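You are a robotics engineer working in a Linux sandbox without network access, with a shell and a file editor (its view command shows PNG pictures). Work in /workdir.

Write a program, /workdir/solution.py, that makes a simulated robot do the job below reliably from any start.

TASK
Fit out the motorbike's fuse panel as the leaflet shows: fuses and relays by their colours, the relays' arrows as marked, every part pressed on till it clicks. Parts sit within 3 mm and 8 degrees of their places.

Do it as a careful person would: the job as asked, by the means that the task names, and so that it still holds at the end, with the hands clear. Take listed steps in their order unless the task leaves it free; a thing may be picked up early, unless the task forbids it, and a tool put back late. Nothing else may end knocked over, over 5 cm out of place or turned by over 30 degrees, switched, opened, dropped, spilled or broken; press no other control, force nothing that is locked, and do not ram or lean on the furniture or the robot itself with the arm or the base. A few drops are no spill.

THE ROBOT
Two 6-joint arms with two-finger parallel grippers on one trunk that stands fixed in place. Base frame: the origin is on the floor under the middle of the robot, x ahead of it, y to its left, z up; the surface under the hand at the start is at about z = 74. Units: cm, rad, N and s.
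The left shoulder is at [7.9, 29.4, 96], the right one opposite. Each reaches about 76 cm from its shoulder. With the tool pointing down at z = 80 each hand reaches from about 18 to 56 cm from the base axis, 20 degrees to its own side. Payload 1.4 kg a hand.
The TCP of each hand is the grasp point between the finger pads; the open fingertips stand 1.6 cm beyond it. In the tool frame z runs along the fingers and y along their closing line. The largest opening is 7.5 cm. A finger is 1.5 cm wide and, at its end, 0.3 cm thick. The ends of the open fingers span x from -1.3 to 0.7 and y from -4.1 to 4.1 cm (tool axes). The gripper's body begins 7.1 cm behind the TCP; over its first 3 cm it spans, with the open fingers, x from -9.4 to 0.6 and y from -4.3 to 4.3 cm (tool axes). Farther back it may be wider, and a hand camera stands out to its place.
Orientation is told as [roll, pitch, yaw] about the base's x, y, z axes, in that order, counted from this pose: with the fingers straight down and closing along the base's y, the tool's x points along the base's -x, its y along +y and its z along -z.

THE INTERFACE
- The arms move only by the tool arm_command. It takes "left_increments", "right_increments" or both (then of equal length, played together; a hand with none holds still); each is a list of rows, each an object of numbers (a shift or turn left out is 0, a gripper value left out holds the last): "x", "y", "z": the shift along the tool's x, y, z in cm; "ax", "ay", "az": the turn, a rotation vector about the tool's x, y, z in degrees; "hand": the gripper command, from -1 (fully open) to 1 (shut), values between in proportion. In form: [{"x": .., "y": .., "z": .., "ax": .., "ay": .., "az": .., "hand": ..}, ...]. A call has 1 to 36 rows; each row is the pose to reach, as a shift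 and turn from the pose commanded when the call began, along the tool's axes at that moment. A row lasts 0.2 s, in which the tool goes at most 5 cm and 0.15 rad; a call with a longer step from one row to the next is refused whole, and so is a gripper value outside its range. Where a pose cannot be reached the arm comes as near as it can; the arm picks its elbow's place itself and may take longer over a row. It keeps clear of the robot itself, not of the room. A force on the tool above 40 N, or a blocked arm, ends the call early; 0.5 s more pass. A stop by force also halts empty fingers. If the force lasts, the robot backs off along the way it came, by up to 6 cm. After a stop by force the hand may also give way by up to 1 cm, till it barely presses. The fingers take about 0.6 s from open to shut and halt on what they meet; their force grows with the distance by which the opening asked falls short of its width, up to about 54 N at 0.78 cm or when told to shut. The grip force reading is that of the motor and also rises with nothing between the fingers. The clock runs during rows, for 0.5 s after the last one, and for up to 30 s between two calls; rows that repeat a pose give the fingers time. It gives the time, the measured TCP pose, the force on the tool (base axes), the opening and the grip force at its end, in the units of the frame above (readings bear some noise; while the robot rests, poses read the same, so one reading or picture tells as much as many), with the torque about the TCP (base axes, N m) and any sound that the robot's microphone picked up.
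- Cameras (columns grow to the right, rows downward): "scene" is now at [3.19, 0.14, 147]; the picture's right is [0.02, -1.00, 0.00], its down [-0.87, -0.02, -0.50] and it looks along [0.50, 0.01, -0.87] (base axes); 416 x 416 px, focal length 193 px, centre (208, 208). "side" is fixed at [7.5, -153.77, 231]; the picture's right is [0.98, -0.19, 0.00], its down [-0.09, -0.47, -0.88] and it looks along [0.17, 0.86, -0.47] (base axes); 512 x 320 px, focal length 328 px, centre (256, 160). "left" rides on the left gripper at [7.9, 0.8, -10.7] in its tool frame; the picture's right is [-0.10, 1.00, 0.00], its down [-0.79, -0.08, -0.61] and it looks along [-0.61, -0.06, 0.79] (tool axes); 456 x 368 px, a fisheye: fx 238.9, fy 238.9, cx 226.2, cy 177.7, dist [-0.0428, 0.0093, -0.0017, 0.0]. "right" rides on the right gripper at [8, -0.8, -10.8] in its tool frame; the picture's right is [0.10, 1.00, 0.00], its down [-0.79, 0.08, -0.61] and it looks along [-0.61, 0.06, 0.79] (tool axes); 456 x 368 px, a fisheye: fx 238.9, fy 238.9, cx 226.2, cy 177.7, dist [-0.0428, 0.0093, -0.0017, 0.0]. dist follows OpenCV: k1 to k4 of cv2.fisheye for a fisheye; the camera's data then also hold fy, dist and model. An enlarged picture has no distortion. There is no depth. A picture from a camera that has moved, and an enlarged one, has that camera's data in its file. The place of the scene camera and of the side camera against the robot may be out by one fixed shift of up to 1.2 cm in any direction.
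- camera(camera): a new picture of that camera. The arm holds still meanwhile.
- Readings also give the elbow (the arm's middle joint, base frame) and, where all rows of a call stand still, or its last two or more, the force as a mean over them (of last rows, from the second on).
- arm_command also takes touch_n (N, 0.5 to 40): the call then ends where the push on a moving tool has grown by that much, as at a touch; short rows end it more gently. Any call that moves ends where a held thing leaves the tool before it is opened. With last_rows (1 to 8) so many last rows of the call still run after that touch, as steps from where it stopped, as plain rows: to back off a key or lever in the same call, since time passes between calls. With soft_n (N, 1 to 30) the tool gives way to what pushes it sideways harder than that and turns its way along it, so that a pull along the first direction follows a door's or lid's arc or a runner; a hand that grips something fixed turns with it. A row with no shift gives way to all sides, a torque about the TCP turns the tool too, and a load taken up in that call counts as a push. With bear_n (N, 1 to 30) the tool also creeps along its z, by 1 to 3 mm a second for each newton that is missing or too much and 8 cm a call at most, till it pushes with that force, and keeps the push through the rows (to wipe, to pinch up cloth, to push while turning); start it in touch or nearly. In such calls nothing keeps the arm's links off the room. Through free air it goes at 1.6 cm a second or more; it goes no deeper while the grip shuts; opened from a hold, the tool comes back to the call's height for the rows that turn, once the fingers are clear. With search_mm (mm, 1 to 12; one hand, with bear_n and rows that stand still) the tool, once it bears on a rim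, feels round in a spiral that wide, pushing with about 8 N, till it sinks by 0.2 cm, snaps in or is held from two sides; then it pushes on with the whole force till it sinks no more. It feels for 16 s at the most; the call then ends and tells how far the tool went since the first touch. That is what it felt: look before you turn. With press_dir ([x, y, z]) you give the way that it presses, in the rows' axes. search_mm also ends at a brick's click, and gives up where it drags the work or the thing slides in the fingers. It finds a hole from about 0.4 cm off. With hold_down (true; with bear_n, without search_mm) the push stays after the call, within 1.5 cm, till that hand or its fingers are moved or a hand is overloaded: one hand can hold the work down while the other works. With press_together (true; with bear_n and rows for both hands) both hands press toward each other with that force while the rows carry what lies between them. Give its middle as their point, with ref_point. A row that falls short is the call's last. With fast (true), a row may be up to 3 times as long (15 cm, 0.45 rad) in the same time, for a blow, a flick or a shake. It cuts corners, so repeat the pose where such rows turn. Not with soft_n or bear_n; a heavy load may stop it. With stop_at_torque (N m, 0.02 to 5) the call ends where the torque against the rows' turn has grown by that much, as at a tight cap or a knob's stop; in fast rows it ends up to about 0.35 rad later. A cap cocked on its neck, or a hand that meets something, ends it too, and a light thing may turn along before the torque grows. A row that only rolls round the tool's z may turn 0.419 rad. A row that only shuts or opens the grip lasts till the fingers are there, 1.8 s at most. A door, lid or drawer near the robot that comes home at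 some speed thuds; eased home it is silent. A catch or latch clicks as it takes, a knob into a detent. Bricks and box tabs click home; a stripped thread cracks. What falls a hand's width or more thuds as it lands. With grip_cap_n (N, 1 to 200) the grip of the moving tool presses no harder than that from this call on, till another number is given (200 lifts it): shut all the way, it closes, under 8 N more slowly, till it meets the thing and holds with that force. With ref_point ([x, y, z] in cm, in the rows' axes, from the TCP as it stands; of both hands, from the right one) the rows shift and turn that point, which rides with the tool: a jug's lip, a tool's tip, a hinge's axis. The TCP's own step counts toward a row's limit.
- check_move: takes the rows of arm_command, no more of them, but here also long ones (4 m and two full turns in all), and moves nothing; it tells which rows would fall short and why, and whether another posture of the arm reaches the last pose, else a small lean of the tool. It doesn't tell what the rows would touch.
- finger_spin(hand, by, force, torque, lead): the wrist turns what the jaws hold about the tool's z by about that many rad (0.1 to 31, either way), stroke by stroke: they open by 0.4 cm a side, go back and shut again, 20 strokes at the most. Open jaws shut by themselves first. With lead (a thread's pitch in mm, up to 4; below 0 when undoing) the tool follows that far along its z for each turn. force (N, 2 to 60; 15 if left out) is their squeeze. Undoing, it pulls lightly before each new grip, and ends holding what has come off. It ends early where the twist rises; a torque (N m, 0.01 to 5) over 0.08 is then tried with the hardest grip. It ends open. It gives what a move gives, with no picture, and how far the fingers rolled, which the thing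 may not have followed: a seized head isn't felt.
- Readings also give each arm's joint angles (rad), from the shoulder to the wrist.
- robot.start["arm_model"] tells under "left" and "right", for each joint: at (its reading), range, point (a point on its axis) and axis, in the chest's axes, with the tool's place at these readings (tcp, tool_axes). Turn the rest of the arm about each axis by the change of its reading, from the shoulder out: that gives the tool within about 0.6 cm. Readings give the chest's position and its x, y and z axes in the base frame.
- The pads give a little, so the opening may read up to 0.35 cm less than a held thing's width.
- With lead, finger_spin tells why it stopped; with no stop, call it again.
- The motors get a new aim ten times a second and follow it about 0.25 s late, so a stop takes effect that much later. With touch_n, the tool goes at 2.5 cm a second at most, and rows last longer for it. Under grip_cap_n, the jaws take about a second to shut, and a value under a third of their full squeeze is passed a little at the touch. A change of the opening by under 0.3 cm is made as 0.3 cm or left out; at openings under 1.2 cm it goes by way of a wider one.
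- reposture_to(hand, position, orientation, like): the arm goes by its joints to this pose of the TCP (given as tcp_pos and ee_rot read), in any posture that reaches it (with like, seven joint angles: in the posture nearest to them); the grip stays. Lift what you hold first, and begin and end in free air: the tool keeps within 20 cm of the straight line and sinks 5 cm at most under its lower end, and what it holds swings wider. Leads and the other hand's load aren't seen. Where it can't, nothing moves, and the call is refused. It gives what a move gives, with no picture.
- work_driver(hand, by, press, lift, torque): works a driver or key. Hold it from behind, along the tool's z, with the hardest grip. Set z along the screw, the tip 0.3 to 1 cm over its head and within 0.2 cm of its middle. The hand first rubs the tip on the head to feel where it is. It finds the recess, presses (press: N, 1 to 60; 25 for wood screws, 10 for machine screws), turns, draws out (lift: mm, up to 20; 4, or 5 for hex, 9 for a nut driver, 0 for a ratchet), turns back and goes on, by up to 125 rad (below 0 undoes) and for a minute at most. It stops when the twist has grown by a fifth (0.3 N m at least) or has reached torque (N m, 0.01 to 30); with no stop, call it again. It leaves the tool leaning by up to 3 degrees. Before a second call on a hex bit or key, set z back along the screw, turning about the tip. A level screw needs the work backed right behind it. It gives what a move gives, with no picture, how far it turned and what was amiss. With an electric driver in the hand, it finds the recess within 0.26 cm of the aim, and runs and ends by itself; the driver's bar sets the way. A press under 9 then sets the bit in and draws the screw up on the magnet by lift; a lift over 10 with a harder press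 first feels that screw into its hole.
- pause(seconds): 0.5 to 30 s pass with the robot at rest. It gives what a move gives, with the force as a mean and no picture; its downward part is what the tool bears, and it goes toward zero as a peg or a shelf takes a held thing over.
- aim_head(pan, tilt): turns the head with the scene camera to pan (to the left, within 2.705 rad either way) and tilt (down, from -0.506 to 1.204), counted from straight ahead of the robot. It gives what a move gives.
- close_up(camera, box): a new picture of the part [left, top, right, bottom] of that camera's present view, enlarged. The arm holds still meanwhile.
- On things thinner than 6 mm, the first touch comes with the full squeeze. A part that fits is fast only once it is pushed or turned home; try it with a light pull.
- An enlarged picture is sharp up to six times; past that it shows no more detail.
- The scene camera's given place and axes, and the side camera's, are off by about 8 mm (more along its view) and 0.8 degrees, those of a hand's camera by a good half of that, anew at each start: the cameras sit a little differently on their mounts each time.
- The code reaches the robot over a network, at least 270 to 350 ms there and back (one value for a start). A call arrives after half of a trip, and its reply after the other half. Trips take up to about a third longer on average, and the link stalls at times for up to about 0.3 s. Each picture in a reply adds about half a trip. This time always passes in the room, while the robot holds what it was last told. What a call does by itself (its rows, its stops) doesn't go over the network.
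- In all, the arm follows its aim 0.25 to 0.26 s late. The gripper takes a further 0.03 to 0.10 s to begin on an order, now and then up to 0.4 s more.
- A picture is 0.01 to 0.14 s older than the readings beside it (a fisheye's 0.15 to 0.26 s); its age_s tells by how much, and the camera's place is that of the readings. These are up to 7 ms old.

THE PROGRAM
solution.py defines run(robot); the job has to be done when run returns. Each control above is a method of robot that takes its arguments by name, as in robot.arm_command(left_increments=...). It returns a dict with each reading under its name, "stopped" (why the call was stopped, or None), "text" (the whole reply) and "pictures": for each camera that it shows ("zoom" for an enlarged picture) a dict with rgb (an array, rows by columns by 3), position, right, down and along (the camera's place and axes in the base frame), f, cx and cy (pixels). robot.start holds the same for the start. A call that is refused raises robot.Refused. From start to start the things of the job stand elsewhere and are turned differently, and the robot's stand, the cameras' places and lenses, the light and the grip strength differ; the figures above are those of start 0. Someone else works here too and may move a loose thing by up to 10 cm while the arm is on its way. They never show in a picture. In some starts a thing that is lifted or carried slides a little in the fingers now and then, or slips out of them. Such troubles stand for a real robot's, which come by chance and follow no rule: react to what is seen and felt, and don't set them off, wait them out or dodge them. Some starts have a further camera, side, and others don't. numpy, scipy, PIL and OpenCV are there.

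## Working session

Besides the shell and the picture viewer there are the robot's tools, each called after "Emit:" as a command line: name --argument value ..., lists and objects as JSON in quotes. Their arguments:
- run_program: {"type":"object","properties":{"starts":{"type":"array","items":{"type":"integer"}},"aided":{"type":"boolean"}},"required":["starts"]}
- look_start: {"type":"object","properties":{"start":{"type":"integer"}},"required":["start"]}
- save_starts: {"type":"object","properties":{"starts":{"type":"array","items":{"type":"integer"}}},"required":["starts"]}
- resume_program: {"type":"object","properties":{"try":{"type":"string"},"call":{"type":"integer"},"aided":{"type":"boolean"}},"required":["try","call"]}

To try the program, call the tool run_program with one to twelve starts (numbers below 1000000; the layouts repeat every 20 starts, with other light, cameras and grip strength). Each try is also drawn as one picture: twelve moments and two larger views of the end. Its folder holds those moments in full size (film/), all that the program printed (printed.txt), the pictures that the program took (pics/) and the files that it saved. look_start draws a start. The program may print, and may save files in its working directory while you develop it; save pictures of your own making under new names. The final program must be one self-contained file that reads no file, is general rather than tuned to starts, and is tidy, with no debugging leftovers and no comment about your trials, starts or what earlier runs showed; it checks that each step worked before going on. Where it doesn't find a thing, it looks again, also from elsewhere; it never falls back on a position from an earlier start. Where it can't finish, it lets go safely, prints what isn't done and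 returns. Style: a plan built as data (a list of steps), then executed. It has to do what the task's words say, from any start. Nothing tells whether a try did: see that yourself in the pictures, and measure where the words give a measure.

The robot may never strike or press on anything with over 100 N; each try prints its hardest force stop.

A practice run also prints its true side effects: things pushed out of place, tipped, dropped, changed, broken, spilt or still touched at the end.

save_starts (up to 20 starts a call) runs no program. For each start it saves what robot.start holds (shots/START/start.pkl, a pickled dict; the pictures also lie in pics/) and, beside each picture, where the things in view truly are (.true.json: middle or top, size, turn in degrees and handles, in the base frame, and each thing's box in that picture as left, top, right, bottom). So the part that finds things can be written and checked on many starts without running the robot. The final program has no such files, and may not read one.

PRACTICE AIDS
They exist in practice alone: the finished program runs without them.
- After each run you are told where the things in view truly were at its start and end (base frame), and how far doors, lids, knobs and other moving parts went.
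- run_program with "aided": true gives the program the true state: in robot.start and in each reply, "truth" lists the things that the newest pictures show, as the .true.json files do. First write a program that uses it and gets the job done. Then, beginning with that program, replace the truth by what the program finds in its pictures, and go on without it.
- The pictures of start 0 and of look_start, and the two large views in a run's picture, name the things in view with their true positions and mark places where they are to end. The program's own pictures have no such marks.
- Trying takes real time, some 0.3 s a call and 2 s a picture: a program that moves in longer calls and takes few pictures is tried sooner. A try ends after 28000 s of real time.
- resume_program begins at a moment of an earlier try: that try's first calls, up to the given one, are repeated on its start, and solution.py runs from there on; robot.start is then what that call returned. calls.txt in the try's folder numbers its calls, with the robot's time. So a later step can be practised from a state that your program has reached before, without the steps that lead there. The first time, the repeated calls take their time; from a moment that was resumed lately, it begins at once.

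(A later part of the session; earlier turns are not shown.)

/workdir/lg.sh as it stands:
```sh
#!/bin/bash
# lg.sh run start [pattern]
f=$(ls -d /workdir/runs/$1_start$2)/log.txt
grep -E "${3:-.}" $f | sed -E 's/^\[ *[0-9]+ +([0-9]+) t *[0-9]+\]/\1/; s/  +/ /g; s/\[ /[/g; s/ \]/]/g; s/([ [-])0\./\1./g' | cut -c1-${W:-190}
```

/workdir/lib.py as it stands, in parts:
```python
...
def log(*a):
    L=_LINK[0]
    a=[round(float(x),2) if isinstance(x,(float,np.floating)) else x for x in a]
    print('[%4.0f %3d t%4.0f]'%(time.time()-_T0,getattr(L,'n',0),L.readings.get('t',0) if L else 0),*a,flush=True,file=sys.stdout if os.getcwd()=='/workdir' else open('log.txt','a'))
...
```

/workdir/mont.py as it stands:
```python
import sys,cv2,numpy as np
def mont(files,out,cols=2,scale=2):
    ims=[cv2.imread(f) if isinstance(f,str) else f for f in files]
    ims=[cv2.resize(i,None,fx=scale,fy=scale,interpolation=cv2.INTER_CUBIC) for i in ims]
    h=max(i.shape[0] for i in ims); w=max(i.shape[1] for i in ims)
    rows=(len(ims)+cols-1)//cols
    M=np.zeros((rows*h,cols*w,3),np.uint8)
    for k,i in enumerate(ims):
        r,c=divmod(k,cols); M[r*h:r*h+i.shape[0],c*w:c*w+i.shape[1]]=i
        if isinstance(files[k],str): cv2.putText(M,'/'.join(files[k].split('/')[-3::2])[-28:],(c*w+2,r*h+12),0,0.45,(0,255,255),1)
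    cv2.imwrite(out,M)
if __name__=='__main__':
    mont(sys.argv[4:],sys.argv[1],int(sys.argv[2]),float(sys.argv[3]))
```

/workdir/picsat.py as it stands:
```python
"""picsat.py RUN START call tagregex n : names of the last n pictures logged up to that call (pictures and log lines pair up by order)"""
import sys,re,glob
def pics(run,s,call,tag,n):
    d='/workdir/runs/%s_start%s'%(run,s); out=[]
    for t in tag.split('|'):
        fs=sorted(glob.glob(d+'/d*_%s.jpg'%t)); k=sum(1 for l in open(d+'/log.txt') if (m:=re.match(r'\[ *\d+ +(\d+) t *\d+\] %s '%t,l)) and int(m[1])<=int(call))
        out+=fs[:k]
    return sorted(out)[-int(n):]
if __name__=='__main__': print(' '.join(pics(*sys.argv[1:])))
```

View /tmp/m.png

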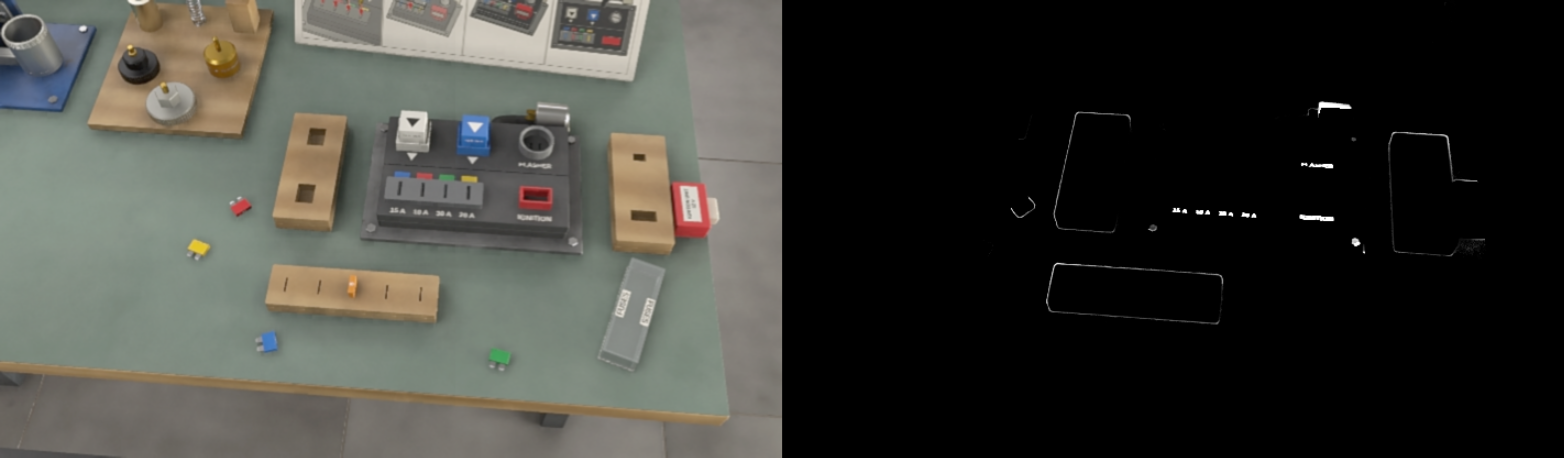

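```bash
cd /workdir; F=$(python3 picsat.py 031 32 940 "socket" 4; python3 picsat.py 031 32 993 "socket" 6| cut -d' ' -f2,3,4,6); python3 mont.py /tmp/m.png 4 0.85 $F; W=220 ./lg.sh 031 32 | awk '$1>=940 && $1<=953' | grep  "press"; W=200 ./lg.sh 031 33 | awk '$1>=860 && $1<=970' | grep -v "press" | head -70
```

```text
945 press [-.25 .17 -.12] [.01 -.02 1.08] 1.09 [1.08 -1.41 .31] 3.42
946 press [.13 -.21 .23] [.09 -.05 1.08] 1.1 [-2.07 1.44 .8] 3.42
947 press [.3 -.32 .27] [.09 -.03 1.03] 1.13 [3.01 -1.59 4.9] 3.42
948 press [.09 -.55 .32] [.09 .06 .99] 1.13 [3.82 -2.28 7.2] 3.42
949 press [.14 -.32 .38] [.13 .1 .89] 1.06 [-3.33 .55 8.62] 3.42
950 press [.14 -.32 .26] [.09 .07 .86] 1.15 [1.2 -.45 14.2] 3.42
862 socket right .68 2433 [-.26 .09 .23] [.61 -.01 .29]
862 check red fuse .8 255 [-.03 -.03 .07 1.32 -1.86 .32] True
862 SEATED red fuse
862 checkpoint red fuse
862 ===== fit the blue fuse
865 leaflet 83.61 [15.3 . . . . -.6] 2.5
868 identify blue fuse .87 [.79 -.59 -.15]
869 stand fuse stand .8 [-.12 -.14 .02 -. .05 .18]
872 identify blue fuse .81 [.81 -.59 .]
872 confirm blue fuse [.84 .84] [-9.53 10.88 .25] [.81 -.59 -.]
872 chain blue fuse 14.79 [('left', [-.3, .9, .0], [.0, .0, -1.0], [.2, .2, .3]), ('right', [.0, -1.0, .0], [-1.0, .0, .0], [-.0, -.1, .5]), ('left', [-.1, .0, -1.0], [.0, -1.0, .0], [.2, -.0, .8])] [
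872 chain blue fuse 11.36 [('left', [-.1, 1.0, .0], [.0, .0, 1.0], [-.2, .3, .3]), ('right', [.7, .0, .7], [.0, 1.0, .0], [-.6, .0, .6]), ('left', [.0, .0, -1.0], [.0, -1.0, .0], [1.0, -.0, .7])] [1.3
875 look blue fuse .79 886 1.0 [-9.4 11.06 .18] [-.22 .07 .01 -.38 .04 .26]
878 look blue fuse .74 1081 1.0 [-9.39 11.07 .23] [-.02 -.05 -.01 .11 .08 -.33]
882 settled [-.03 -.28 -.2 .92 .12 -.01] [-10.3 -6.4 35.9]
883 shut left .0 1.9 [-7.4 -7.4 32.4]
883 TROUBLE the left hand missed the blue fuse
884 STOPPED stopped in row 1 (left hand): the force on the tool passed its limit at 43 N (the readings are from after the stop); the commanded pose is now the measured one
888 leaflet 83.68 [15.3 . . . . -.6] 2.5
891 identify blue fuse .86 [.8 -.59 .05]
892 stand fuse stand .74 [-.05 -.01 .04 -. .03 .05]
895 identify blue fuse .83 [.81 -.59 .02]
895 confirm blue fuse [.84 .85] [-9.52 10.87 .2] [.81 -.59 .01]
895 chain blue fuse inf [] []
895 chain blue fuse 12.0 [('left', [.0, 1.0, .0], [.0, .0, 1.0], [-.2, .2, .3]), ('right', [.8, .0, .6], [.0, 1.0, .0], [-.5, .0, .6]), ('left', [.0, .0, -1.0], [.0, -1.0, .0], [1.0, -.0, .7])] [1.4, 
900 look blue fuse .79 894 1.0 [-9.45 10.91 .18] [-.09 .02 .03 -.69 .44 -.44]
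902 look blue fuse .72 1060 1.0 [-9.42 11.03 .17] [-.11 . -.05 -.24 -.13 -.15]
906 settled [-.05 -.38 -.21 .88 .28 -.07] [-8.6 -5.4 35.1]
907 shut left .0 1.9 [-7.6 -4.5 31.]
907 TROUBLE the left hand missed the blue fuse
908 STOPPED stopped in row 1 (left hand): the force on the tool passed its limit at 43 N (the readings are from after the stop); the commanded pose is now the measured one
912 leaflet 83.65 [15.3 . . . . -.6] 2.5
915 identify blue fuse .84 [.8 -.59 .07]
916 stand fuse stand .78 [.06 -. .01 -. .03 .02]
919 identify blue fuse .76 [.81 -.59 .04]
919 confirm blue fuse [.8 .81] [-9.51 10.79 .26] [.81 -.59 .04]
919 chain blue fuse inf [] []
919 chain blue fuse 11.74 [('left', [.0, 1.0, .0], [.0, .0, 1.0], [-.2, .3, .3]), ('right', [.8, .0, .6], [.0, 1.0, .0], [-.5, .0, .6]), ('left', [.0, .0, -1.0], [.0, -1.0, .0], [1.0, -.0, .7])] [1.4,
923 look blue fuse .78 894 1.0 [-9.4 10.9 .23] [-.15 .02 .02 -1.61 .09 .05]
929 look blue fuse .7 1072 1.0 [-9.41 10.99 .22] [-.08 . -.06 -.58 -.14 -.17]
937 settled [-.02 -.31 -.19 .71 .32 -.11] [-10.3 -3.2 36.1]
938 shut left .0 1.9 [-7.3 -6. 32.8]
938 TROUBLE the left hand missed the blue fuse
943 leaflet 83.6 [15.3 . . . . -.6] 2.5
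946 identify blue fuse .87 [.8 -.59 -.11]
947 stand fuse stand .85 [-.05 .01 .02 -.01 .05 -.1]
950 identify blue fuse .67 [.8 -.59 -.]
950 confirm blue fuse [.76 .76] [-9.55 10.82 .37] [.8 -.59 .]
950 chain blue fuse 16.45 [('left', [-.5, .9, .0], [.0, .0, -1.0], [.1, .3, .3]), ('right', [.0, -1.0, .0], [-1.0, .0, .0], [-.0, -.1, .4]), ('left', [.3, .0, -1.0], [.0, 1.0, .0], [-.2, .0, .6])] [2.
950 chain blue fuse 11.0 [('left', [-.1, 1.0, .0], [.0, .0, 1.0], [-.2, .3, .3]), ('right', [.7, .0, .7], [.0, 1.0, .0], [-.6, .0, .6]), ('left', [.0, .0, -1.0], [.0, -1.0, .0], [1.0, -.0, .7])] [1.3,
953 look blue fuse .8 795 1.0 [-9.42 10.94 .25] [-.18 .11 .03 -.41 .09 .01]
959 look blue fuse .74 1074 1.0 [-9.4 11.02 .23] [-.08 .02 -.03 -.06 -.09 -.32]
966 settled [.02 -.24 -.23 1.06 . -.01] [-10.7 -5.5 33.7]
967 shut left .0 1.9 [-7. -6.2 29.8]
967 TROUBLE the left hand missed the blue fuse
```

View /tmp/m.png

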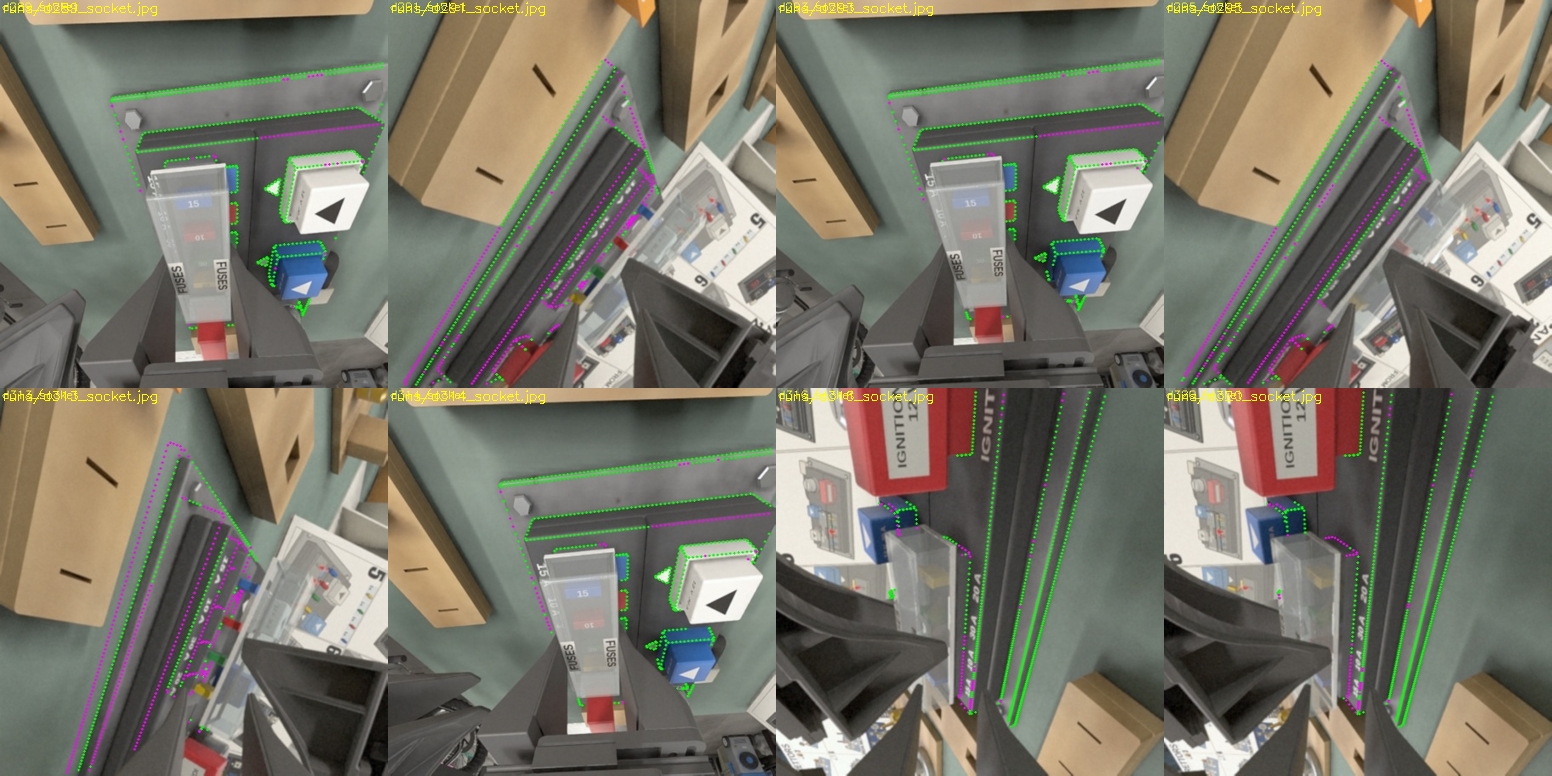

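```bash
cd /workdir; F=$(python3 picsat.py 031 33 883 "identify|look" 2); echo $F; ls runs/031_start33/*.jpg | awk -F_ '{print $0}' | sed -n '1,400p' | grep -n -E "examine|neighb" | tail -14; W=200 ./lg.sh 031 34 | awk '$1>=590 && $1<=740' | grep -v "press" | head -70
```

```text
/workdir/runs/031_start33/d273_look.jpg /workdir/runs/031_start33/d274_look.jpg
270:runs/031_start33/d270_examine.jpg
271:runs/031_start33/d271_neighbours.jpg
276:runs/031_start33/d276_examine.jpg
277:runs/031_start33/d277_neighbours.jpg
282:runs/031_start33/d282_examine.jpg
283:runs/031_start33/d283_neighbours.jpg
288:runs/031_start33/d288_examine.jpg
289:runs/031_start33/d289_neighbours.jpg
294:runs/031_start33/d294_examine.jpg
295:runs/031_start33/d295_neighbours.jpg
300:runs/031_start33/d300_examine.jpg
301:runs/031_start33/d301_neighbours.jpg
306:runs/031_start33/d306_examine.jpg
307:runs/031_start33/d307_neighbours.jpg
592 socket left .71 3535 [-.07 -.03 .04] [.17 -.2 .15]
592 check green fuse .65 341 [-.04 .01 .11 -2.3 -.4 -.3] True
592 SEATED green fuse
592 checkpoint green fuse
592 ===== fit the red fuse
595 leaflet 84.36 [18.9 . . . . 5.] 2.0
598 identify red fuse .9 [.97 .24 .07]
599 stand fuse stand .77 [.01 -.01 .04 -.02 .08 -.17]
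599 stand relay stand .77 [-.11 -.33 .01 .01 -.03 .23]
602 identify red fuse .82 [.97 .23 .01]
602 confirm red fuse [.82 .83] [-9.61 13.96 .43] [.97 .23 .02]
602 chain red fuse 7.46 [('right', [.0, .8, .5], [-1.0, .0, .0], [.0, .2, .1]), ('left', [.3, .0, -1.0], [.0, 1.0, .0], [-.1, .0, .7])] [2.1]
606 look red fuse .68 395 .99 [-9.56 13.88 .51] [.08 -.09 .02 .21 -.41 -1.66]
612 look red fuse .55 366 1.0 [-9.6 13.98 .53] [-.1 -.01 -.01 -.03 -.15 -.38]
617 settled [-. -.06 -.03 -.14 -.11 -.06] [-2.4 -5.6 .9]
618 shut right .0 1.87 [-3.3 -6.3 1.2]
618 TROUBLE the right hand missed the red fuse
623 leaflet 84.39 [18.9 . . . . 5.] 2.0
626 identify red fuse .91 [.95 .32 .]
627 stand fuse stand .82 [-.01 .04 .01 -.01 .06 .12]
627 stand relay stand .79 [-.02 .04 .01 . -.01 .09]
630 identify red fuse .81 [.95 .32 .]
630 confirm red fuse [.84 .84] [-8.94 13.99 .39] [.95 .32 .]
630 chain red fuse 7.27 [('right', [.0, .8, .6], [-1.0, .0, .0], [.0, .2, .2]), ('left', [.2, .0, -1.0], [.0, 1.0, .0], [-.2, .0, .8])] [2.1]
635 look red fuse .69 322 .97 [-8.89 13.91 .45] [.09 -.05 .03 .11 -.06 .5]
641 look red fuse .59 44 1.0 [-8.94 13.99 .41] [-.09 .03 -.03 -. -.06 -.06]
649 settled [-.04 .06 -.05 .07 -.17 .04] [.7 2.2 3.8]
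650 shut right .0 1.87 [-2.4 -4.2 1.7]
650 TROUBLE the right hand missed the red fuse
655 leaflet 84.37 [18.9 . . . . 5.] 2.0
655 spot red fuse .76 [-7.68 15.33 .28]
658 identify red fuse .89 [.93 .36 -.03]
659 stand fuse stand .81 [-.02 -.01 .01 -. .06 -.11]
659 stand relay stand .82 [.01 -.01 .02 .02 -.01 -.28]
662 identify red fuse .79 [.93 .36 -.01]
662 confirm red fuse [.82 .82] [-7.83 15.19 .44] [.93 .36 -.01]
662 chain red fuse 6.94 [('right', [.0, .8, .6], [-1.0, .0, .0], [.0, .3, .2]), ('left', [-.1, .0, -1.0], [.0, -1.0, .0], [.2, -.0, .8])] [2.0]
666 look red fuse .71 839 .92 [-7.75 15.15 .38] [.07 .07 .07 1.08 .11 -.11]
668 look red fuse .49 35 .0 [-7.72 15.1 .38] [.06 -. .01 .03 .03 .01]
668 TROUBLE the red fuse is not where it was seen
673 leaflet 84.37 [18.9 . . . . 5.] 2.0
676 identify red fuse .91 [.93 .36 -.01]
677 stand fuse stand .82 [.02 .03 -. -.02 .05 .05]
677 stand relay stand .83 [-. .03 . .03 -. .13]
680 identify red fuse .76 [.93 .36 .01]
680 confirm red fuse [.81 .81] [-7.86 15.21 .33] [.93 .36 .01]
680 chain red fuse 7.68 [('right', [.0, .8, .6], [-1.0, .0, .0], [.0, .1, .2]), ('left', [-.2, .0, -1.0], [.0, -1.0, .0], [.2, -.0, .7])] [1.9]
685 look red fuse .71 522 .86 [-7.78 15.26 .35] [-.02 -.02 .09 .64 -.06 .31]
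691 look red fuse .7 196 1.0 [-7.71 15.16 .34] [.12 . .03 -.26 -.12 -.06]
696 settled [-.09 . -.04 .21 .37 -.03] [-3.5 -4.2 2.8]
697 shut right .0 1.87 [.3 .9 3.2]
697 TROUBLE the right hand missed the red fuse
702 leaflet 84.36 [18.9 . . . . 5.] 2.0
702 spot red fuse .72 [-6.4 16.3 .28]
705 identify red fuse .88 [.97 .23 .12]
706 stand fuse stand .83 [. .01 . -.01 .04 .01]
706 stand relay stand .84 [.02 -. .01 .01 -.01 .03]
709 identify red fuse .82 [.97 .22 .05]
709 confirm red fuse [.85 .85] [-6.6 16.15 .54] [.97 .22 .05]
709 chain red fuse 8.93 [('right', [.0, .7, .7], [-1.0, .0, .0], [.0, .3, .2]), ('left', [.1, .0, -1.0], [.0, 1.0, .0], [-.2, .0, .8])] [2.0]
709 chain red fuse 9.01 [('right', [.0, .7, .7], [-1.0, .0, .0], [.0, .3, .1]), ('left', [.1, .0, -1.0], [.0, 1.0, .0], [-.2, .0, .7])] [2.0]
715 look red fuse .52 467 .99 [-6.58 16.2 .51] [-.04 .04 .03 .28 .07 .04]
718 look red fuse .0 0 .0 [-6.58 16.2 .51] [. . . -. . .]
718 TROUBLE the red fuse is not where it was seen
723 leaflet 84.38 [18.9 . . . . 5.] 2.0
726 identify red fuse .81 [.97 .23 .01]
727 stand fuse stand .78 [-.03 -.05 -. -.01 .04 -.14]
727 stand relay stand .86 [.01 -.07 .01 .01 -. -.14]
730 identify red fuse .69 [.97 .24 .02]
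730 confirm red fuse [.74 .75] [-6.56 16.13 .43] [.97 .23 .01]
```

```bash
cd /workdir; F="runs/031_start33/d270_examine.jpg runs/031_start33/d271_neighbours.jpg runs/031_start33/d273_look.jpg runs/031_start33/d274_look.jpg $(python3 picsat.py 031 34 618 "look" 2) $(python3 picsat.py 031 34 650 "look" 2)"; python3 mont.py /tmp/m.png 4 1 $F
```

```text
(no output)
```

View /tmp/m.png

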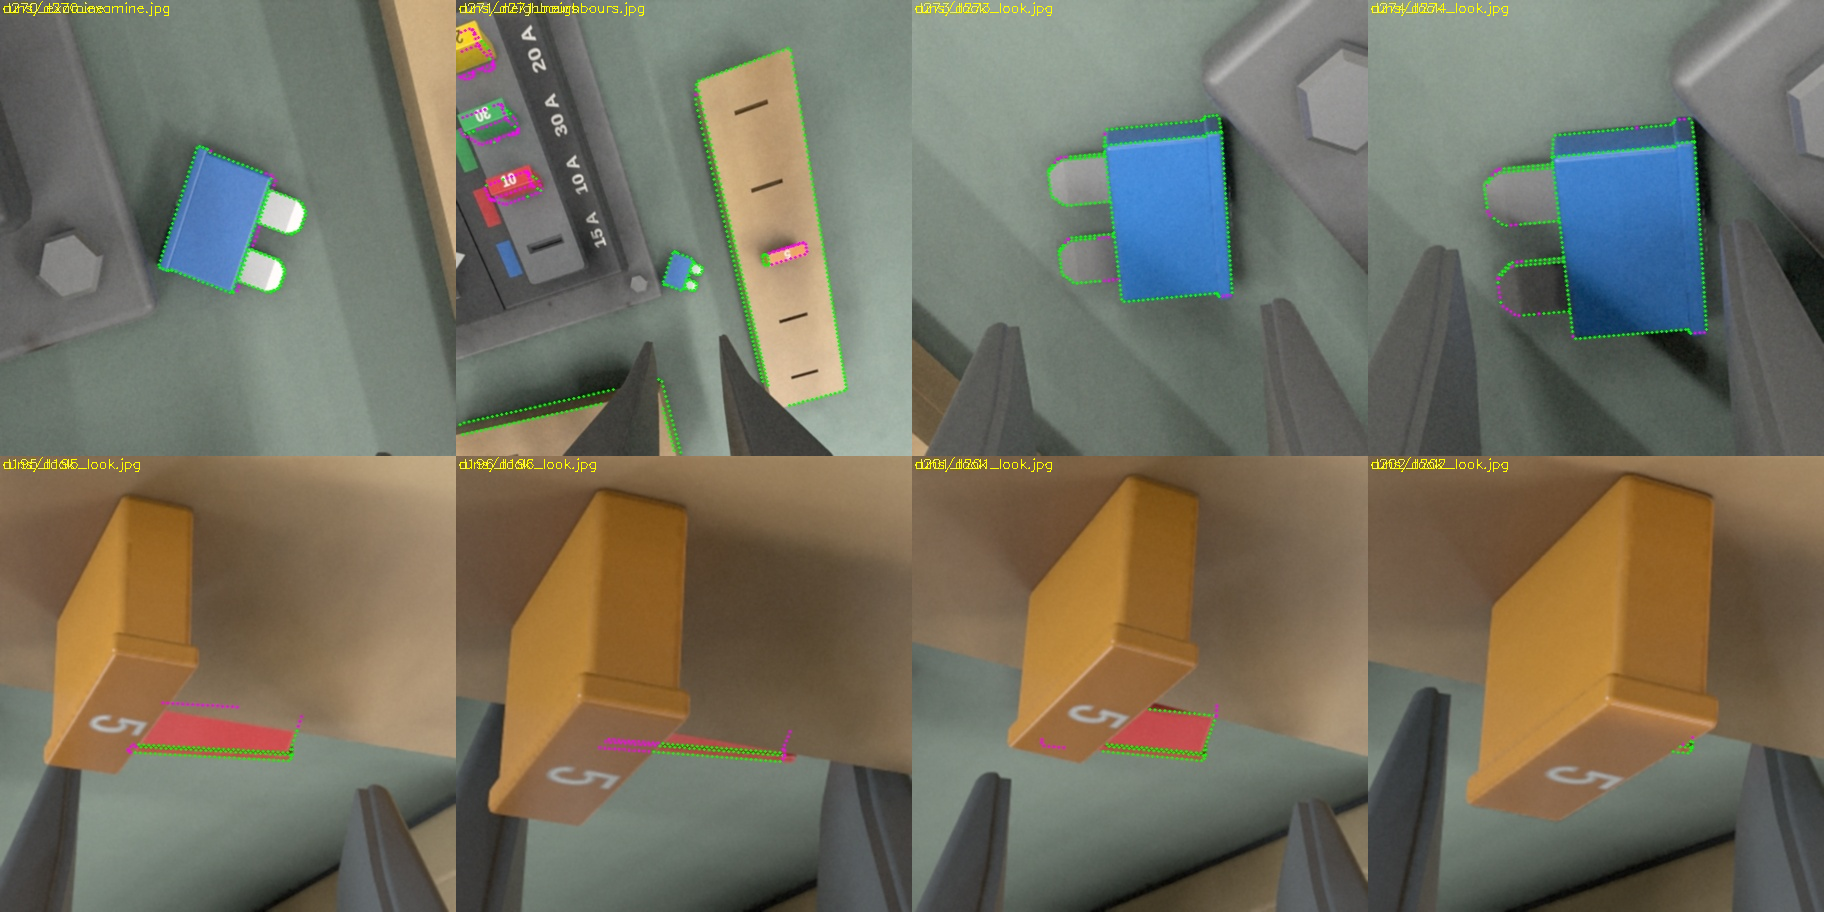

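```bash
cd /workdir; cat > picks.py <<'E'
import sys,re,glob
for d in sorted(glob.glob('/workdir/runs/%s_start*'%sys.argv[1]),key=lambda s:int(s.split('start')[1])):
    L=[re.sub(r'^\[ *\d+ +(\d+) t *\d+\]',r'\1',l.rstrip()) for l in open(d+'/log.txt')]
    L=[re.sub(r'([ \[-])0\.',r'\1.',re.sub(r'\s+',' ',l)).replace('[ ','[').replace(' ]',']') for l in L]
    for i,l in enumerate(L):
        if ' shut ' in l and ' look ' in L[i-2] and re.search(sys.argv[2] if len(sys.argv)>2 else 'fuse',L[i-2]):
            ch=[x for x in L[:i] if ' chain ' in x or ' awkward ' in x][-1]
            m=re.search(r'chain \w+ \w+ (\S+) \[\(.(\w)\w+., (\[.*?\]), (\[.*?\]), (\[.*?\])',ch)
            lk=re.search(r'look \w+ \w+ (\S+ \d+) \S+ (\[.*?\])',L[i-2])
            print(d.split('start')[1],l.split()[0],' '.join(m.groups()).replace(',','') if m else 'AWK',lk[1],lk[2],re.findall(r'\[.*?\]',L[i-1])[0].split(' ')[2],re.findall(r'\[.*?\]',L[i-1])[1].split(' ')[2],'w',' '.join(l.split()[3:5]),'MISS' if 'TROUBLE' in L[i+1] else '')
E
python3 picks.py 031
```

```text
28 485 7.03 l [.0 1.0 -.1] [-1.0 .0 .0] [.0 .3 1.1] .8 1083 [-10.66 27.04 .46] .04 .8] w 1.72 1.87 
28 591 5.65 r [.0 1.0 -.3] [1.0 .0 .0] [.0 .2 .1] .77 946 [-19.93 5.45 .42] -.02 2.8] w 1.72 1.87 
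28 672 6.98 l [.0 1.0 -.1] [-1.0 .0 .0] [.0 .3 1.0] .8 1102 [-16.97 23.21 .43] -.06 4.9] w 1.72 1.87 
28 787 7.35 r [.0 .9 .5] [-1.0 .0 .0] [.0 .2 -.0] .7 1086 [-9.7 5.9 .38] -.18 6.3] w .0 1.87 MISS
28 818 9.01 r [.0 .8 .6] [-1.0 .0 .0] [.0 .1 .5] .68 1067 [-9.87 7.86 .4] -. 5.2] w 1.32 1.87 
28 847 8.77 l [.0 1.0 .0] [-1.0 .0 .0] [.0 .2 1.0] .63 1124 [-9.14 8.91 .37] -.32 28.1] w .0 1.87 MISS
28 870 11.59 l [.2 1.0 .0] [.0 .0 1.0] [-.2 .3 .3] .73 998 [-9.16 9.13 .36] -.06 3.7] w 1.78 1.9 
29 465 5.52 l [.0 1.0 .0] [1.0 .0 .0] [.0 .3 .4] .81 1008 [-10.88 27.35 .23] . 4.1] w 1.76 1.87 
29 548 7.68 l [.0 1.0 -.1] [1.0 .0 .0] [.0 .2 .5] .57 695 [-10.56 7.98 .26] -.01 3.] w 1.76 1.87 
29 637 7.36 l [.0 1.0 .0] [1.0 .0 .0] [.0 .3 .3] .71 1044 [-9.78 17.36 .25] -.02 1.4] w 1.76 1.87 
29 808 9.62 l [-.2 1.0 .0] [.0 .0 1.0] [-.2 .3 .3] .74 1058 [-19.04 13.4 .29] -.09 13.1] w 1.79 1.9 
30 630 5.87 l [.0 1.0 .2] [-1.0 .0 .0] [.0 .3 -.5] .74 1274 [-10.34 29.22 .34] -.05 6.4] w 1.73 1.87 
30 711 5.09 r [.0 1.0 .1] [1.0 .0 .0] [.0 .3 .1] .63 1153 [-20.02 -3.59 .41] -.08 6.2] w 1.73 1.87 
30 793 4.8 l [.0 1.0 .0] [1.0 .0 .0] [.0 .2 .1] .85 1019 [-4.49 25.88 .39] -.01 .2] w 1.73 1.87 
30 877 7.15 l [.0 1.0 .3] [1.0 .0 .0] [.0 .2 .4] .72 1061 [-20.19 19.86 .24] -.01 5.] w 1.73 1.87 
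31 578 5.29 l [.0 1.0 -.1] [1.0 .0 .0] [.0 .2 .2] .86 966 [-10.09 22.58 .31] .01 .5] w 1.73 1.87 
31 665 6.92 r [.0 .9 -.3] [1.0 .0 .0] [.0 .2 .3] .67 1049 [-10.85 -2.83 .38] -.1 4.2] w 1.73 1.87 
31 741 8.4 l [.0 1.0 .0] [1.0 .0 .0] [.0 .2 .2] .84 978 [-8.65 10.79 .76] -.04 3.6] w 1.73 1.87 
31 838 9.78 r [.0 .9 -.5] [1.0 .0 .0] [.0 .1 .2] .78 976 [-9.52 -10.17 .42] -.06 2.4] w 1.73 1.87 
31 873 4.86 r [.0 1.0 -.2] [1.0 .0 .0] [.0 .2 .0] .75 991 [-11.05 -1.2 .43] .02 3.3] w 1.73 1.87 
32 529 4.52 l [.0 1.0 .0] [1.0 .0 .0] [.0 .3 .2] .82 1190 [-9.42 23.76 .48] .01 1.6] w 1.74 1.87 
32 619 3.95 r [.0 1.0 .1] [1.0 .0 .0] [.0 .3 .1] .72 1046 [-19.17 -3.54 .5] -.04 1.3] w 1.74 1.87 
32 702 7.28 l [.0 .9 .4] [-1.0 .0 .0] [.0 .4 -.2] .7 1278 [-7.56 28.7 .41] -.17 19.1] w 1.71 1.87 
32 733 3.93 r [.0 1.0 .1] [1.0 .0 .0] [.0 .3 .2] .82 1174 [-12.61 -5.2 .55] .01 .2] w 1.74 1.87 
32 814 5.89 r [.0 .9 .4] [-1.0 .0 .0] [.0 .4 -.4] .55 1312 [-20.97 10.71 .66] -.09 2.6] w .0 1.87 MISS
32 842 6.45 r [.0 1.0 .3] [-1.0 .0 .0] [.0 .3 -.1] .57 1346 [-20.56 11.16 .62] -.02 -1.5] w 1.74 1.87 
33 565 6.99 l [.0 1.0 .0] [-1.0 .0 .0] [.0 .3 1.1] .81 1086 [-19. 29.63 .33] .01 3.9] w 1.73 1.87 
33 713 5.67 r [.0 .9 .3] [-1.0 .0 .0] [.0 .4 -.2] .73 1181 [-13.16 -.52 .11] -.22 14.4] w 1.73 1.87 
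33 791 7.2 l [.0 1.0 .0] [1.0 .0 .0] [.0 .3 .1] .81 1009 [-12.22 26.79 .27] -.04 5.1] w 1.73 1.87 
33 883 11.36 l [-.1 1.0 .0] [.0 .0 1.0] [-.2 .3 .3] .74 1081 [-9.39 11.07 .23] -.2 35.9] w .0 1.9 MISS
33 907 12.0 l [.0 1.0 .0] [.0 .0 1.0] [-.2 .2 .3] .72 1060 [-9.42 11.03 .17] -.21 35.1] w .0 1.9 MISS
33 938 11.74 l [.0 1.0 .0] [.0 .0 1.0] [-.2 .3 .3] .7 1072 [-9.41 10.99 .22] -.19 36.1] w .0 1.9 MISS
33 967 11.0 l [-.1 1.0 .0] [.0 .0 1.0] [-.2 .3 .3] .74 1074 [-9.4 11.02 .23] -.23 33.7] w .0 1.9 MISS
33 995 11.75 l [-.1 1.0 .0] [.0 .0 1.0] [-.2 .3 .3] .72 1068 [-9.45 10.9 .25] -.17 32.3] w .0 1.9 MISS
33 1024 10.83 l [-.1 1.0 .0] [.0 .0 1.0] [-.2 .3 .3] .77 1077 [-9.4 11.04 .26] -.16 34.8] w .0 1.9 MISS
34 459 5.75 l [.0 1.0 .0] [1.0 .0 .0] [.0 .3 .3] .83 1046 [-14.71 23.69 .42] -.03 2.4] w 1.74 1.87 
34 541 3.98 r [.0 1.0 .1] [1.0 .0 .0] [.0 .3 .3] .73 1042 [-20.13 -5.96 .47] -.04 2.3] w 1.74 1.87 
34 618 7.46 r [.0 .8 .5] [-1.0 .0 .0] [.0 .2 .1] .55 366 [-9.6 13.98 .53] -.03 .9] w .0 1.87 MISS
34 650 7.27 r [.0 .8 .6] [-1.0 .0 .0] [.0 .2 .2] .59 44 [-8.94 13.99 .41] -.05 3.8] w .0 1.87 MISS
34 697 7.68 r [.0 .8 .6] [-1.0 .0 .0] [.0 .1 .2] .7 196 [-7.71 15.16 .34] -.04 2.8] w .0 1.87 MISS
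34 764 8.16 l [.0 1.0 .1] [-1.0 .0 .0] [.0 .2 1.0] .64 1351 [-20.27 14.82 .46] .01 1.1] w 1.74 1.87 
34 823 3.74 r [.0 .0 1.0] [-1.0 .0 .0] [.0 .0 .7] .57 1280 [-13.87 -2.42 1.2] .02 -.1] w 1.74 1.87 
35 499 5.44 l [.0 .9 .4] [-1.0 .0 .0] [.0 .4 -.3] .67 1243 [-8.03 26.48 .56] -.14 27.3] w 1.72 1.87 
35 580 4.47 l [.0 1.0 -.2] [1.0 .0 .0] [.0 .2 .1] .7 1068 [-22.27 -.56 .56] .04 1.3] w 1.75 1.87 
35 658 6.12 l [.0 1.0 -.1] [1.0 .0 .0] [.0 .3 .4] .7 1065 [-4.28 13.68 .44] -.05 3.5] w 1.75 1.87 
35 732 4.25 l [.0 1.0 .1] [1.0 .0 .0] [.0 .3 .1] .64 1121 [-21.44 14.1 .51] -.1 6.] w 1.75 1.87 
36 479 6.6 l [.0 1.0 .0] [1.0 .0 .0] [.0 .2 .3] .78 1015 [-9.52 13.75 .45] -.03 .9] w 1.73 1.87 
36 575 4.87 r [.0 1.0 -.2] [1.0 .0 .0] [.0 .2 .1] .62 955 [-19.87 7.37 .48] -.04 .8] w 1.73 1.87 
36 655 6.6 l [.0 1.0 .0] [1.0 .0 .0] [.0 .3 .4] .81 1021 [-8.44 26.93 .48] -.03 3.3] w 1.73 1.87 
36 755 8.26 r [.0 .9 -.4] [1.0 .0 .0] [.0 .2 .3] .72 891 [-8.99 5.35 .38] -.09 2.2] w 1.73 1.87 
37 491 6.07 l [.0 1.0 .0] [1.0 .0 .0] [.0 .3 .3] .82 1022 [-11.14 23.98 .26] -.03 2.] w 1.74 1.87 
37 574 5.02 l [.0 1.0 .0] [1.0 .0 .0] [.0 .3 .3] .75 1014 [-12.57 .43 .42] -.01 1.9] w 1.74 1.87 
37 662 5.71 l [.0 1.0 .1] [1.0 .0 .0] [.0 .3 .2] .79 1013 [-8.26 29.86 .29] -.04 3.4] w 1.74 1.87 
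37 742 6.71 l [.0 1.0 .0] [-1.0 .0 .0] [.0 .3 1.1] .69 1094 [-9.16 12.26 .28] .02 2.8] w 1.74 1.87 
37 884 4.9 r [1.0 .0 .2] [.0 -1.0 .0] [1.1 -.0 .1] .61 669 [-13.62 -11.66 1.1] -.21 13.5] w .44 .5 
38 433 4.39 l [.0 1.0 .0] [1.0 .0 .0] [.0 .2 .3] .82 978 [-10.66 21.98 .44] . .2] w 1.76 1.87 
38 504 4.0 l [.0 1.0 .1] [1.0 .0 .0] [.0 .3 .3] .72 988 [-11.72 1.02 .46] -.02 4.7] w 1.76 1.87 
38 587 6.54 l [.0 1.0 .2] [1.0 .0 .0] [.0 .1 .5] .75 996 [-10.6 13.28 .49] .05 .2] w 1.76 1.87 
38 668 AWK .82 1009 [-7.62 7.39 1.26] -. 1.4] w 1.83 1.9 
39 494 4.83 l [.0 1.0 .0] [1.0 .0 .0] [.0 .2 .1] .82 1163 [-14.01 25.76 .15] -.02 .4] w 1.77 1.87 
39 577 4.41 l [.0 1.0 .1] [1.0 .0 .0] [.0 .3 .2] .74 1105 [-23.65 12.08 .25] .02 3.3] w 1.77 1.87 
39 664 5.09 l [.0 1.0 .0] [1.0 .0 .0] [.0 .2 .1] .8 1151 [-19.48 26.34 .2] -.01 2.3] w 1.77 1.87 
39 751 3.2 l [-.3 .0 -1.0] [.0 -1.0 .0] [.1 -.0 .6] .67 610 [-14.69 8.15 2.43] .04 -.4] w .41 .5 
39 781 4.23 r [.0 1.0 .1] [1.0 .0 .0] [.0 .3 .1] .77 1035 [-16.07 -2.2 .47] -.07 2.2] w 1.77 1.87 
```

```bash
cd /workdir; W=230 ./lg.sh 031 37 | awk '$1>=742 && $1<=812' | grep -v "press" | head -60; F="$(python3 picsat.py 031 37 784 "track|tips" 8)"; python3 mont.py /tmp/m.png 4 0.9 $F
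```

```text
742 shut left 1.74 1.87 [1.5 -.4 3.7]
744 track blue fuse .68 812 [. -.03 . -1.8 .02 -.08]
744 chain blue fuse inf [] []
744 chain blue fuse 5.27 [('left', [.0, 1.0, .0], [-1.0, .0, .0], [-.0, .4, 1.1]), ('right', [.7, .0, .7], [.0, 1.0, .0], [1.1, .0, -.3]), ('left', [.1, .0, -1.0], [.0, 1.0, .0], [-.3, .0, .8])] [1.3, 1.4]
746 track blue fuse .75 803 [-. .05 .01 1.66 -.04 -.02]
749 tips .69 952 [.01 .16 -.2 .87 .79 .34]
750 track blue fuse .58 923 [.02 -.11 -.16 -.12 .17 -.48]
752 tips .67 1003 [-.07 .08 . -.29 .19 -.28]
753 track blue fuse .57 1134 [.02 .19 -.08 -.08 .47 -.07]
756 tips .68 1087 [-. .04 .01 -.39 .12 -.2]
757 track blue fuse .61 1170 [-. .01 -.02 1.3 .07 .35]
762 settled [.01 -.18 .04 .28 -.23 .18] [.5 .2 -.6]
763 shut right .37 .5 [-.8 -.5 .4]
766 track blue fuse .56 417 [-.02 . .04 -1.26 . .29]
767 chain blue fuse 2.99 [('right', [.7, .0, .7], [.0, 1.0, .0], [1.2, .0, -.3]), ('left', [.1, .0, -1.0], [.0, 1.0, .0], [-.4, .0, .8])] [1.5]
769 track blue fuse .56 384 [. -.01 .04 .02 -.02 -.18]
772 tips .6 68 [.62 -.31 .14 -.36 -.41 -.37]
773 track blue fuse .79 437 [-.6 .36 .65 -.2 4.12 -.2]
775 tips .35 106 [.46 -.1 -.14 -.24 -.55 .51]
776 track blue fuse .7 673 [-.27 -.01 .28 -.88 3.9 -.16]
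778 tips .24 149 [.39 -.1 .04 -.36 -.4 .44]
779 track blue fuse .68 887 [-.13 .02 .24 -.64 1.91 -.29]
783 settled [. .01 -.01 .16 .04 .37] [-.2 .9 1.]
784 shut left .0 .5 [-1.9 .2 1.5]
784 TROUBLE the left hand missed the blue fuse
787 track blue fuse .53 344 [-.02 -.01 -.04 .32 -.09 -.42]
787 chain blue fuse 2.41 [('right', [.6, .0, .8], [.0, 1.0, .0], [1.2, .0, -.4]), ('left', [.0, .0, -1.0], [.0, -1.0, .0], [.4, -.0, .8])] [1.3]
790 track blue fuse .5 268 [-.01 -.01 .06 .04 -.05 .11]
793 tips .48 81 [.76 .05 .11 .44 -1.48 -.77]
794 track blue fuse .67 466 [.3 .18 -.25 .74 -1.26 -.34]
796 tips .65 46 [-.09 .2 .02 .01 .95 .21]
797 track blue fuse .73 871 [.25 .03 .5 .31 .22 .47]
799 tips .6 78 [-.07 .04 . .03 .61 .12]
800 track blue fuse .7 915 [.29 -.02 .59 -.35 1.35 .07]
806 settled [-.06 .04 .04 .02 -.11 .08] [-3.7 -.9 -.8]
807 shut left .0 .5 [.1 .3 1.3]
807 TROUBLE the left hand missed the blue fuse
810 slid? .42 .48 346 472
810 track blue fuse .48 472 [-.09 .02 -.36 -.58 -8.97 .13]
810 chain blue fuse 2.67 [('right', [.7, .0, .7], [.0, 1.0, .0], [1.1, .0, -.4]), ('left', [.0, .0, -1.0], [.0, 1.0, .0], [-.5, .0, .8])] [1.4]
```

View /tmp/m.png

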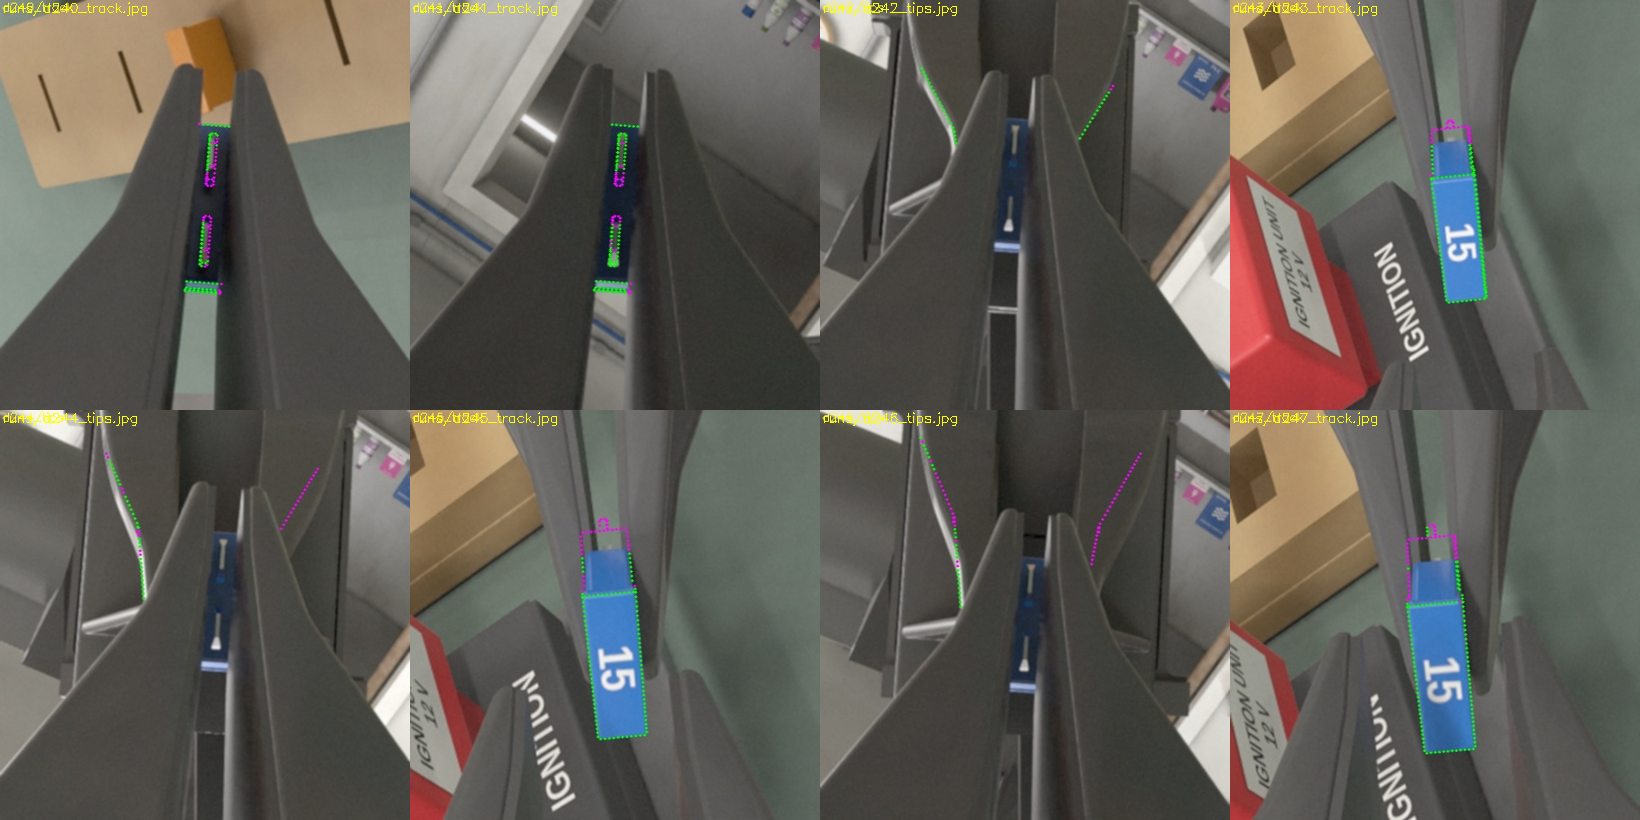

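```bash
cd /workdir; cat > /tmp/t2.py <<'E'
import re,glob,collections,numpy as np
S=collections.defaultdict(list)
for d in sorted(glob.glob('/workdir/runs/031_start*')):
    L=[re.sub(r'^\[ *\d+ +(\d+) t *\d+\] ','',l.rstrip()) for l in open(d+'/log.txt')]
    part=None
    for i,l in enumerate(L):
        if l.startswith('====='): part=l.split()[-1]
        if l.startswith('gauge'):
            so=[x for x in L[i-6:i] if x.startswith('socket')]
            if len(so)>=2 and so[-1].split()[1]!=so[-2].split()[1]: S[part].append((float(so[-2].split()[2]),float(so[-1].split()[2]),l.endswith('True')))
for p,v in S.items():
    v=np.array(v); print(p,len(v),'own',np.percentile(v[:,0],[0,5,50]).round(2),'helper',np.sort(v[:,1])[:14],np.median(v[:,1]),v[:,2].mean().round(2))
E
python3 /tmp/t2.py; grep -l "lid did not" runs/0[12]*_start*/log.txt; grep -h "check lid" runs/024_start*/log.txt | cut -c17-; ls runs | sed 's/_start.*//' | uniq -c | tail -12;  W=200 ./lg.sh 031 29 | awk '$1>=660 && $1<=680' | head -20
```

```text
relay 52 own [0.73 0.76 0.79] helper [0.3  0.63 0.63 0.64 0.64 0.64 0.64 0.65 0.66 0.67 0.67 0.67 0.68 0.69] 0.72 0.98
can 25 own [0.65 0.66 0.69] helper [0.41 0.41 0.59 0.62 0.63 0.65 0.66 0.66 0.66 0.67 0.67 0.68 0.68 0.69] 0.68 1.0
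unit 25 own [0.57 0.62 0.76] helper [0.22 0.54 0.58 0.64 0.65 0.66 0.67 0.68 0.68 0.68 0.68 0.7  0.7  0.7 ] 0.7 0.96
fuse 102 own [0.57 0.63 0.69] helper [0.44 0.47 0.52 0.54 0.55 0.55 0.56 0.56 0.56 0.56 0.56 0.57 0.57 0.59] 0.695 0.99
lid 35 own [0.7  0.71 0.8 ] helper [0.3  0.31 0.32 0.34 0.34 0.36 0.36 0.38 0.39 0.41 0.43 0.44 0.47 0.53] 0.58 0.86
] check lid 0.78 1173 [ 0.   -0.08  0.13 -0.16 -0.36  0.16] True
] check lid 0.76 1190 [ 0.    0.08  0.13  0.37  0.04 -0.23] True
 check lid 0.73 799 [-0.03 -0.07  0.12 -1.03  0.7  -0.6 ] True
] check lid 0.77 1076 [ 0.    0.04  0.05 -0.13 -0.19 -0.05] True
     10 020
      1 021
      1 022
      1 023
      8 024
      1 025
      1 026
      1 027
      1 028
      1 029
      1 030
     12 031
660 shut right .42 .5 [-1. -.1 -.3]
663 track red fuse .69 586 [-.14 . .06 .12 .27 .04]
667 track red fuse .59 573 [-.05 -.01 .01 -.32 -.14 -.06]
668 TEXT arm_command the right forearm leant on something, up to 6 N
669 TEXT pause the right forearm leant on something, up to 6 N
670 socket right .66 2234 [-.02 . .17] [.32 -.37 .11]
670 track red fuse .67 223 [-.01 . . .08 -.18 .09]
671 socket left .68 3399 [-.21 -.4 .] [-.37 .02 -.54]
671 track red fuse .71 228 [.03 .01 -.02 .02 -.61 .29]
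671 gauge [-.38 -.8 1.57] True
672 TEXT arm_command right hand out of reach, approached as far as the arm can: row 1 (row 1: the arm would meet the other arm; short by 1.0 cm and .035 rad) | the right forearm leant on something, up
673 TEXT arm_command right hand out of reach, approached as far as the arm can: row 1 (row 1: the arm would meet the other arm; short by .8 cm and .035 rad) | the right forearm leant on something, up 
674 TEXT arm_command right hand out of reach, approached as far as the arm can: row 1 (row 1: the arm would meet the other arm; short by .7 cm and .017 rad)
675 TEXT arm_command right hand out of reach, approached as far as the arm can: row 1 (row 1: the arm would meet the other arm; short by .7 cm and .017 rad)
676 TEXT arm_command right hand out of reach, approached as far as the arm can: row 1 (row 1: the arm would meet the other arm; short by .7 cm and .017 rad)
677 socket right .66 2214 [-.01 .01 .19] [.31 -.35 .14]
677 track red fuse .73 214 [-. . .01 .04 .25 .11]
678 socket left .67 3155 [-.2 -.36 .01] [-.38 .05 -.51]
678 track red fuse .72 230 [.01 .01 -.01 .01 -.61 .27]
678 gauge [-.24 -.58 1.43] True
```

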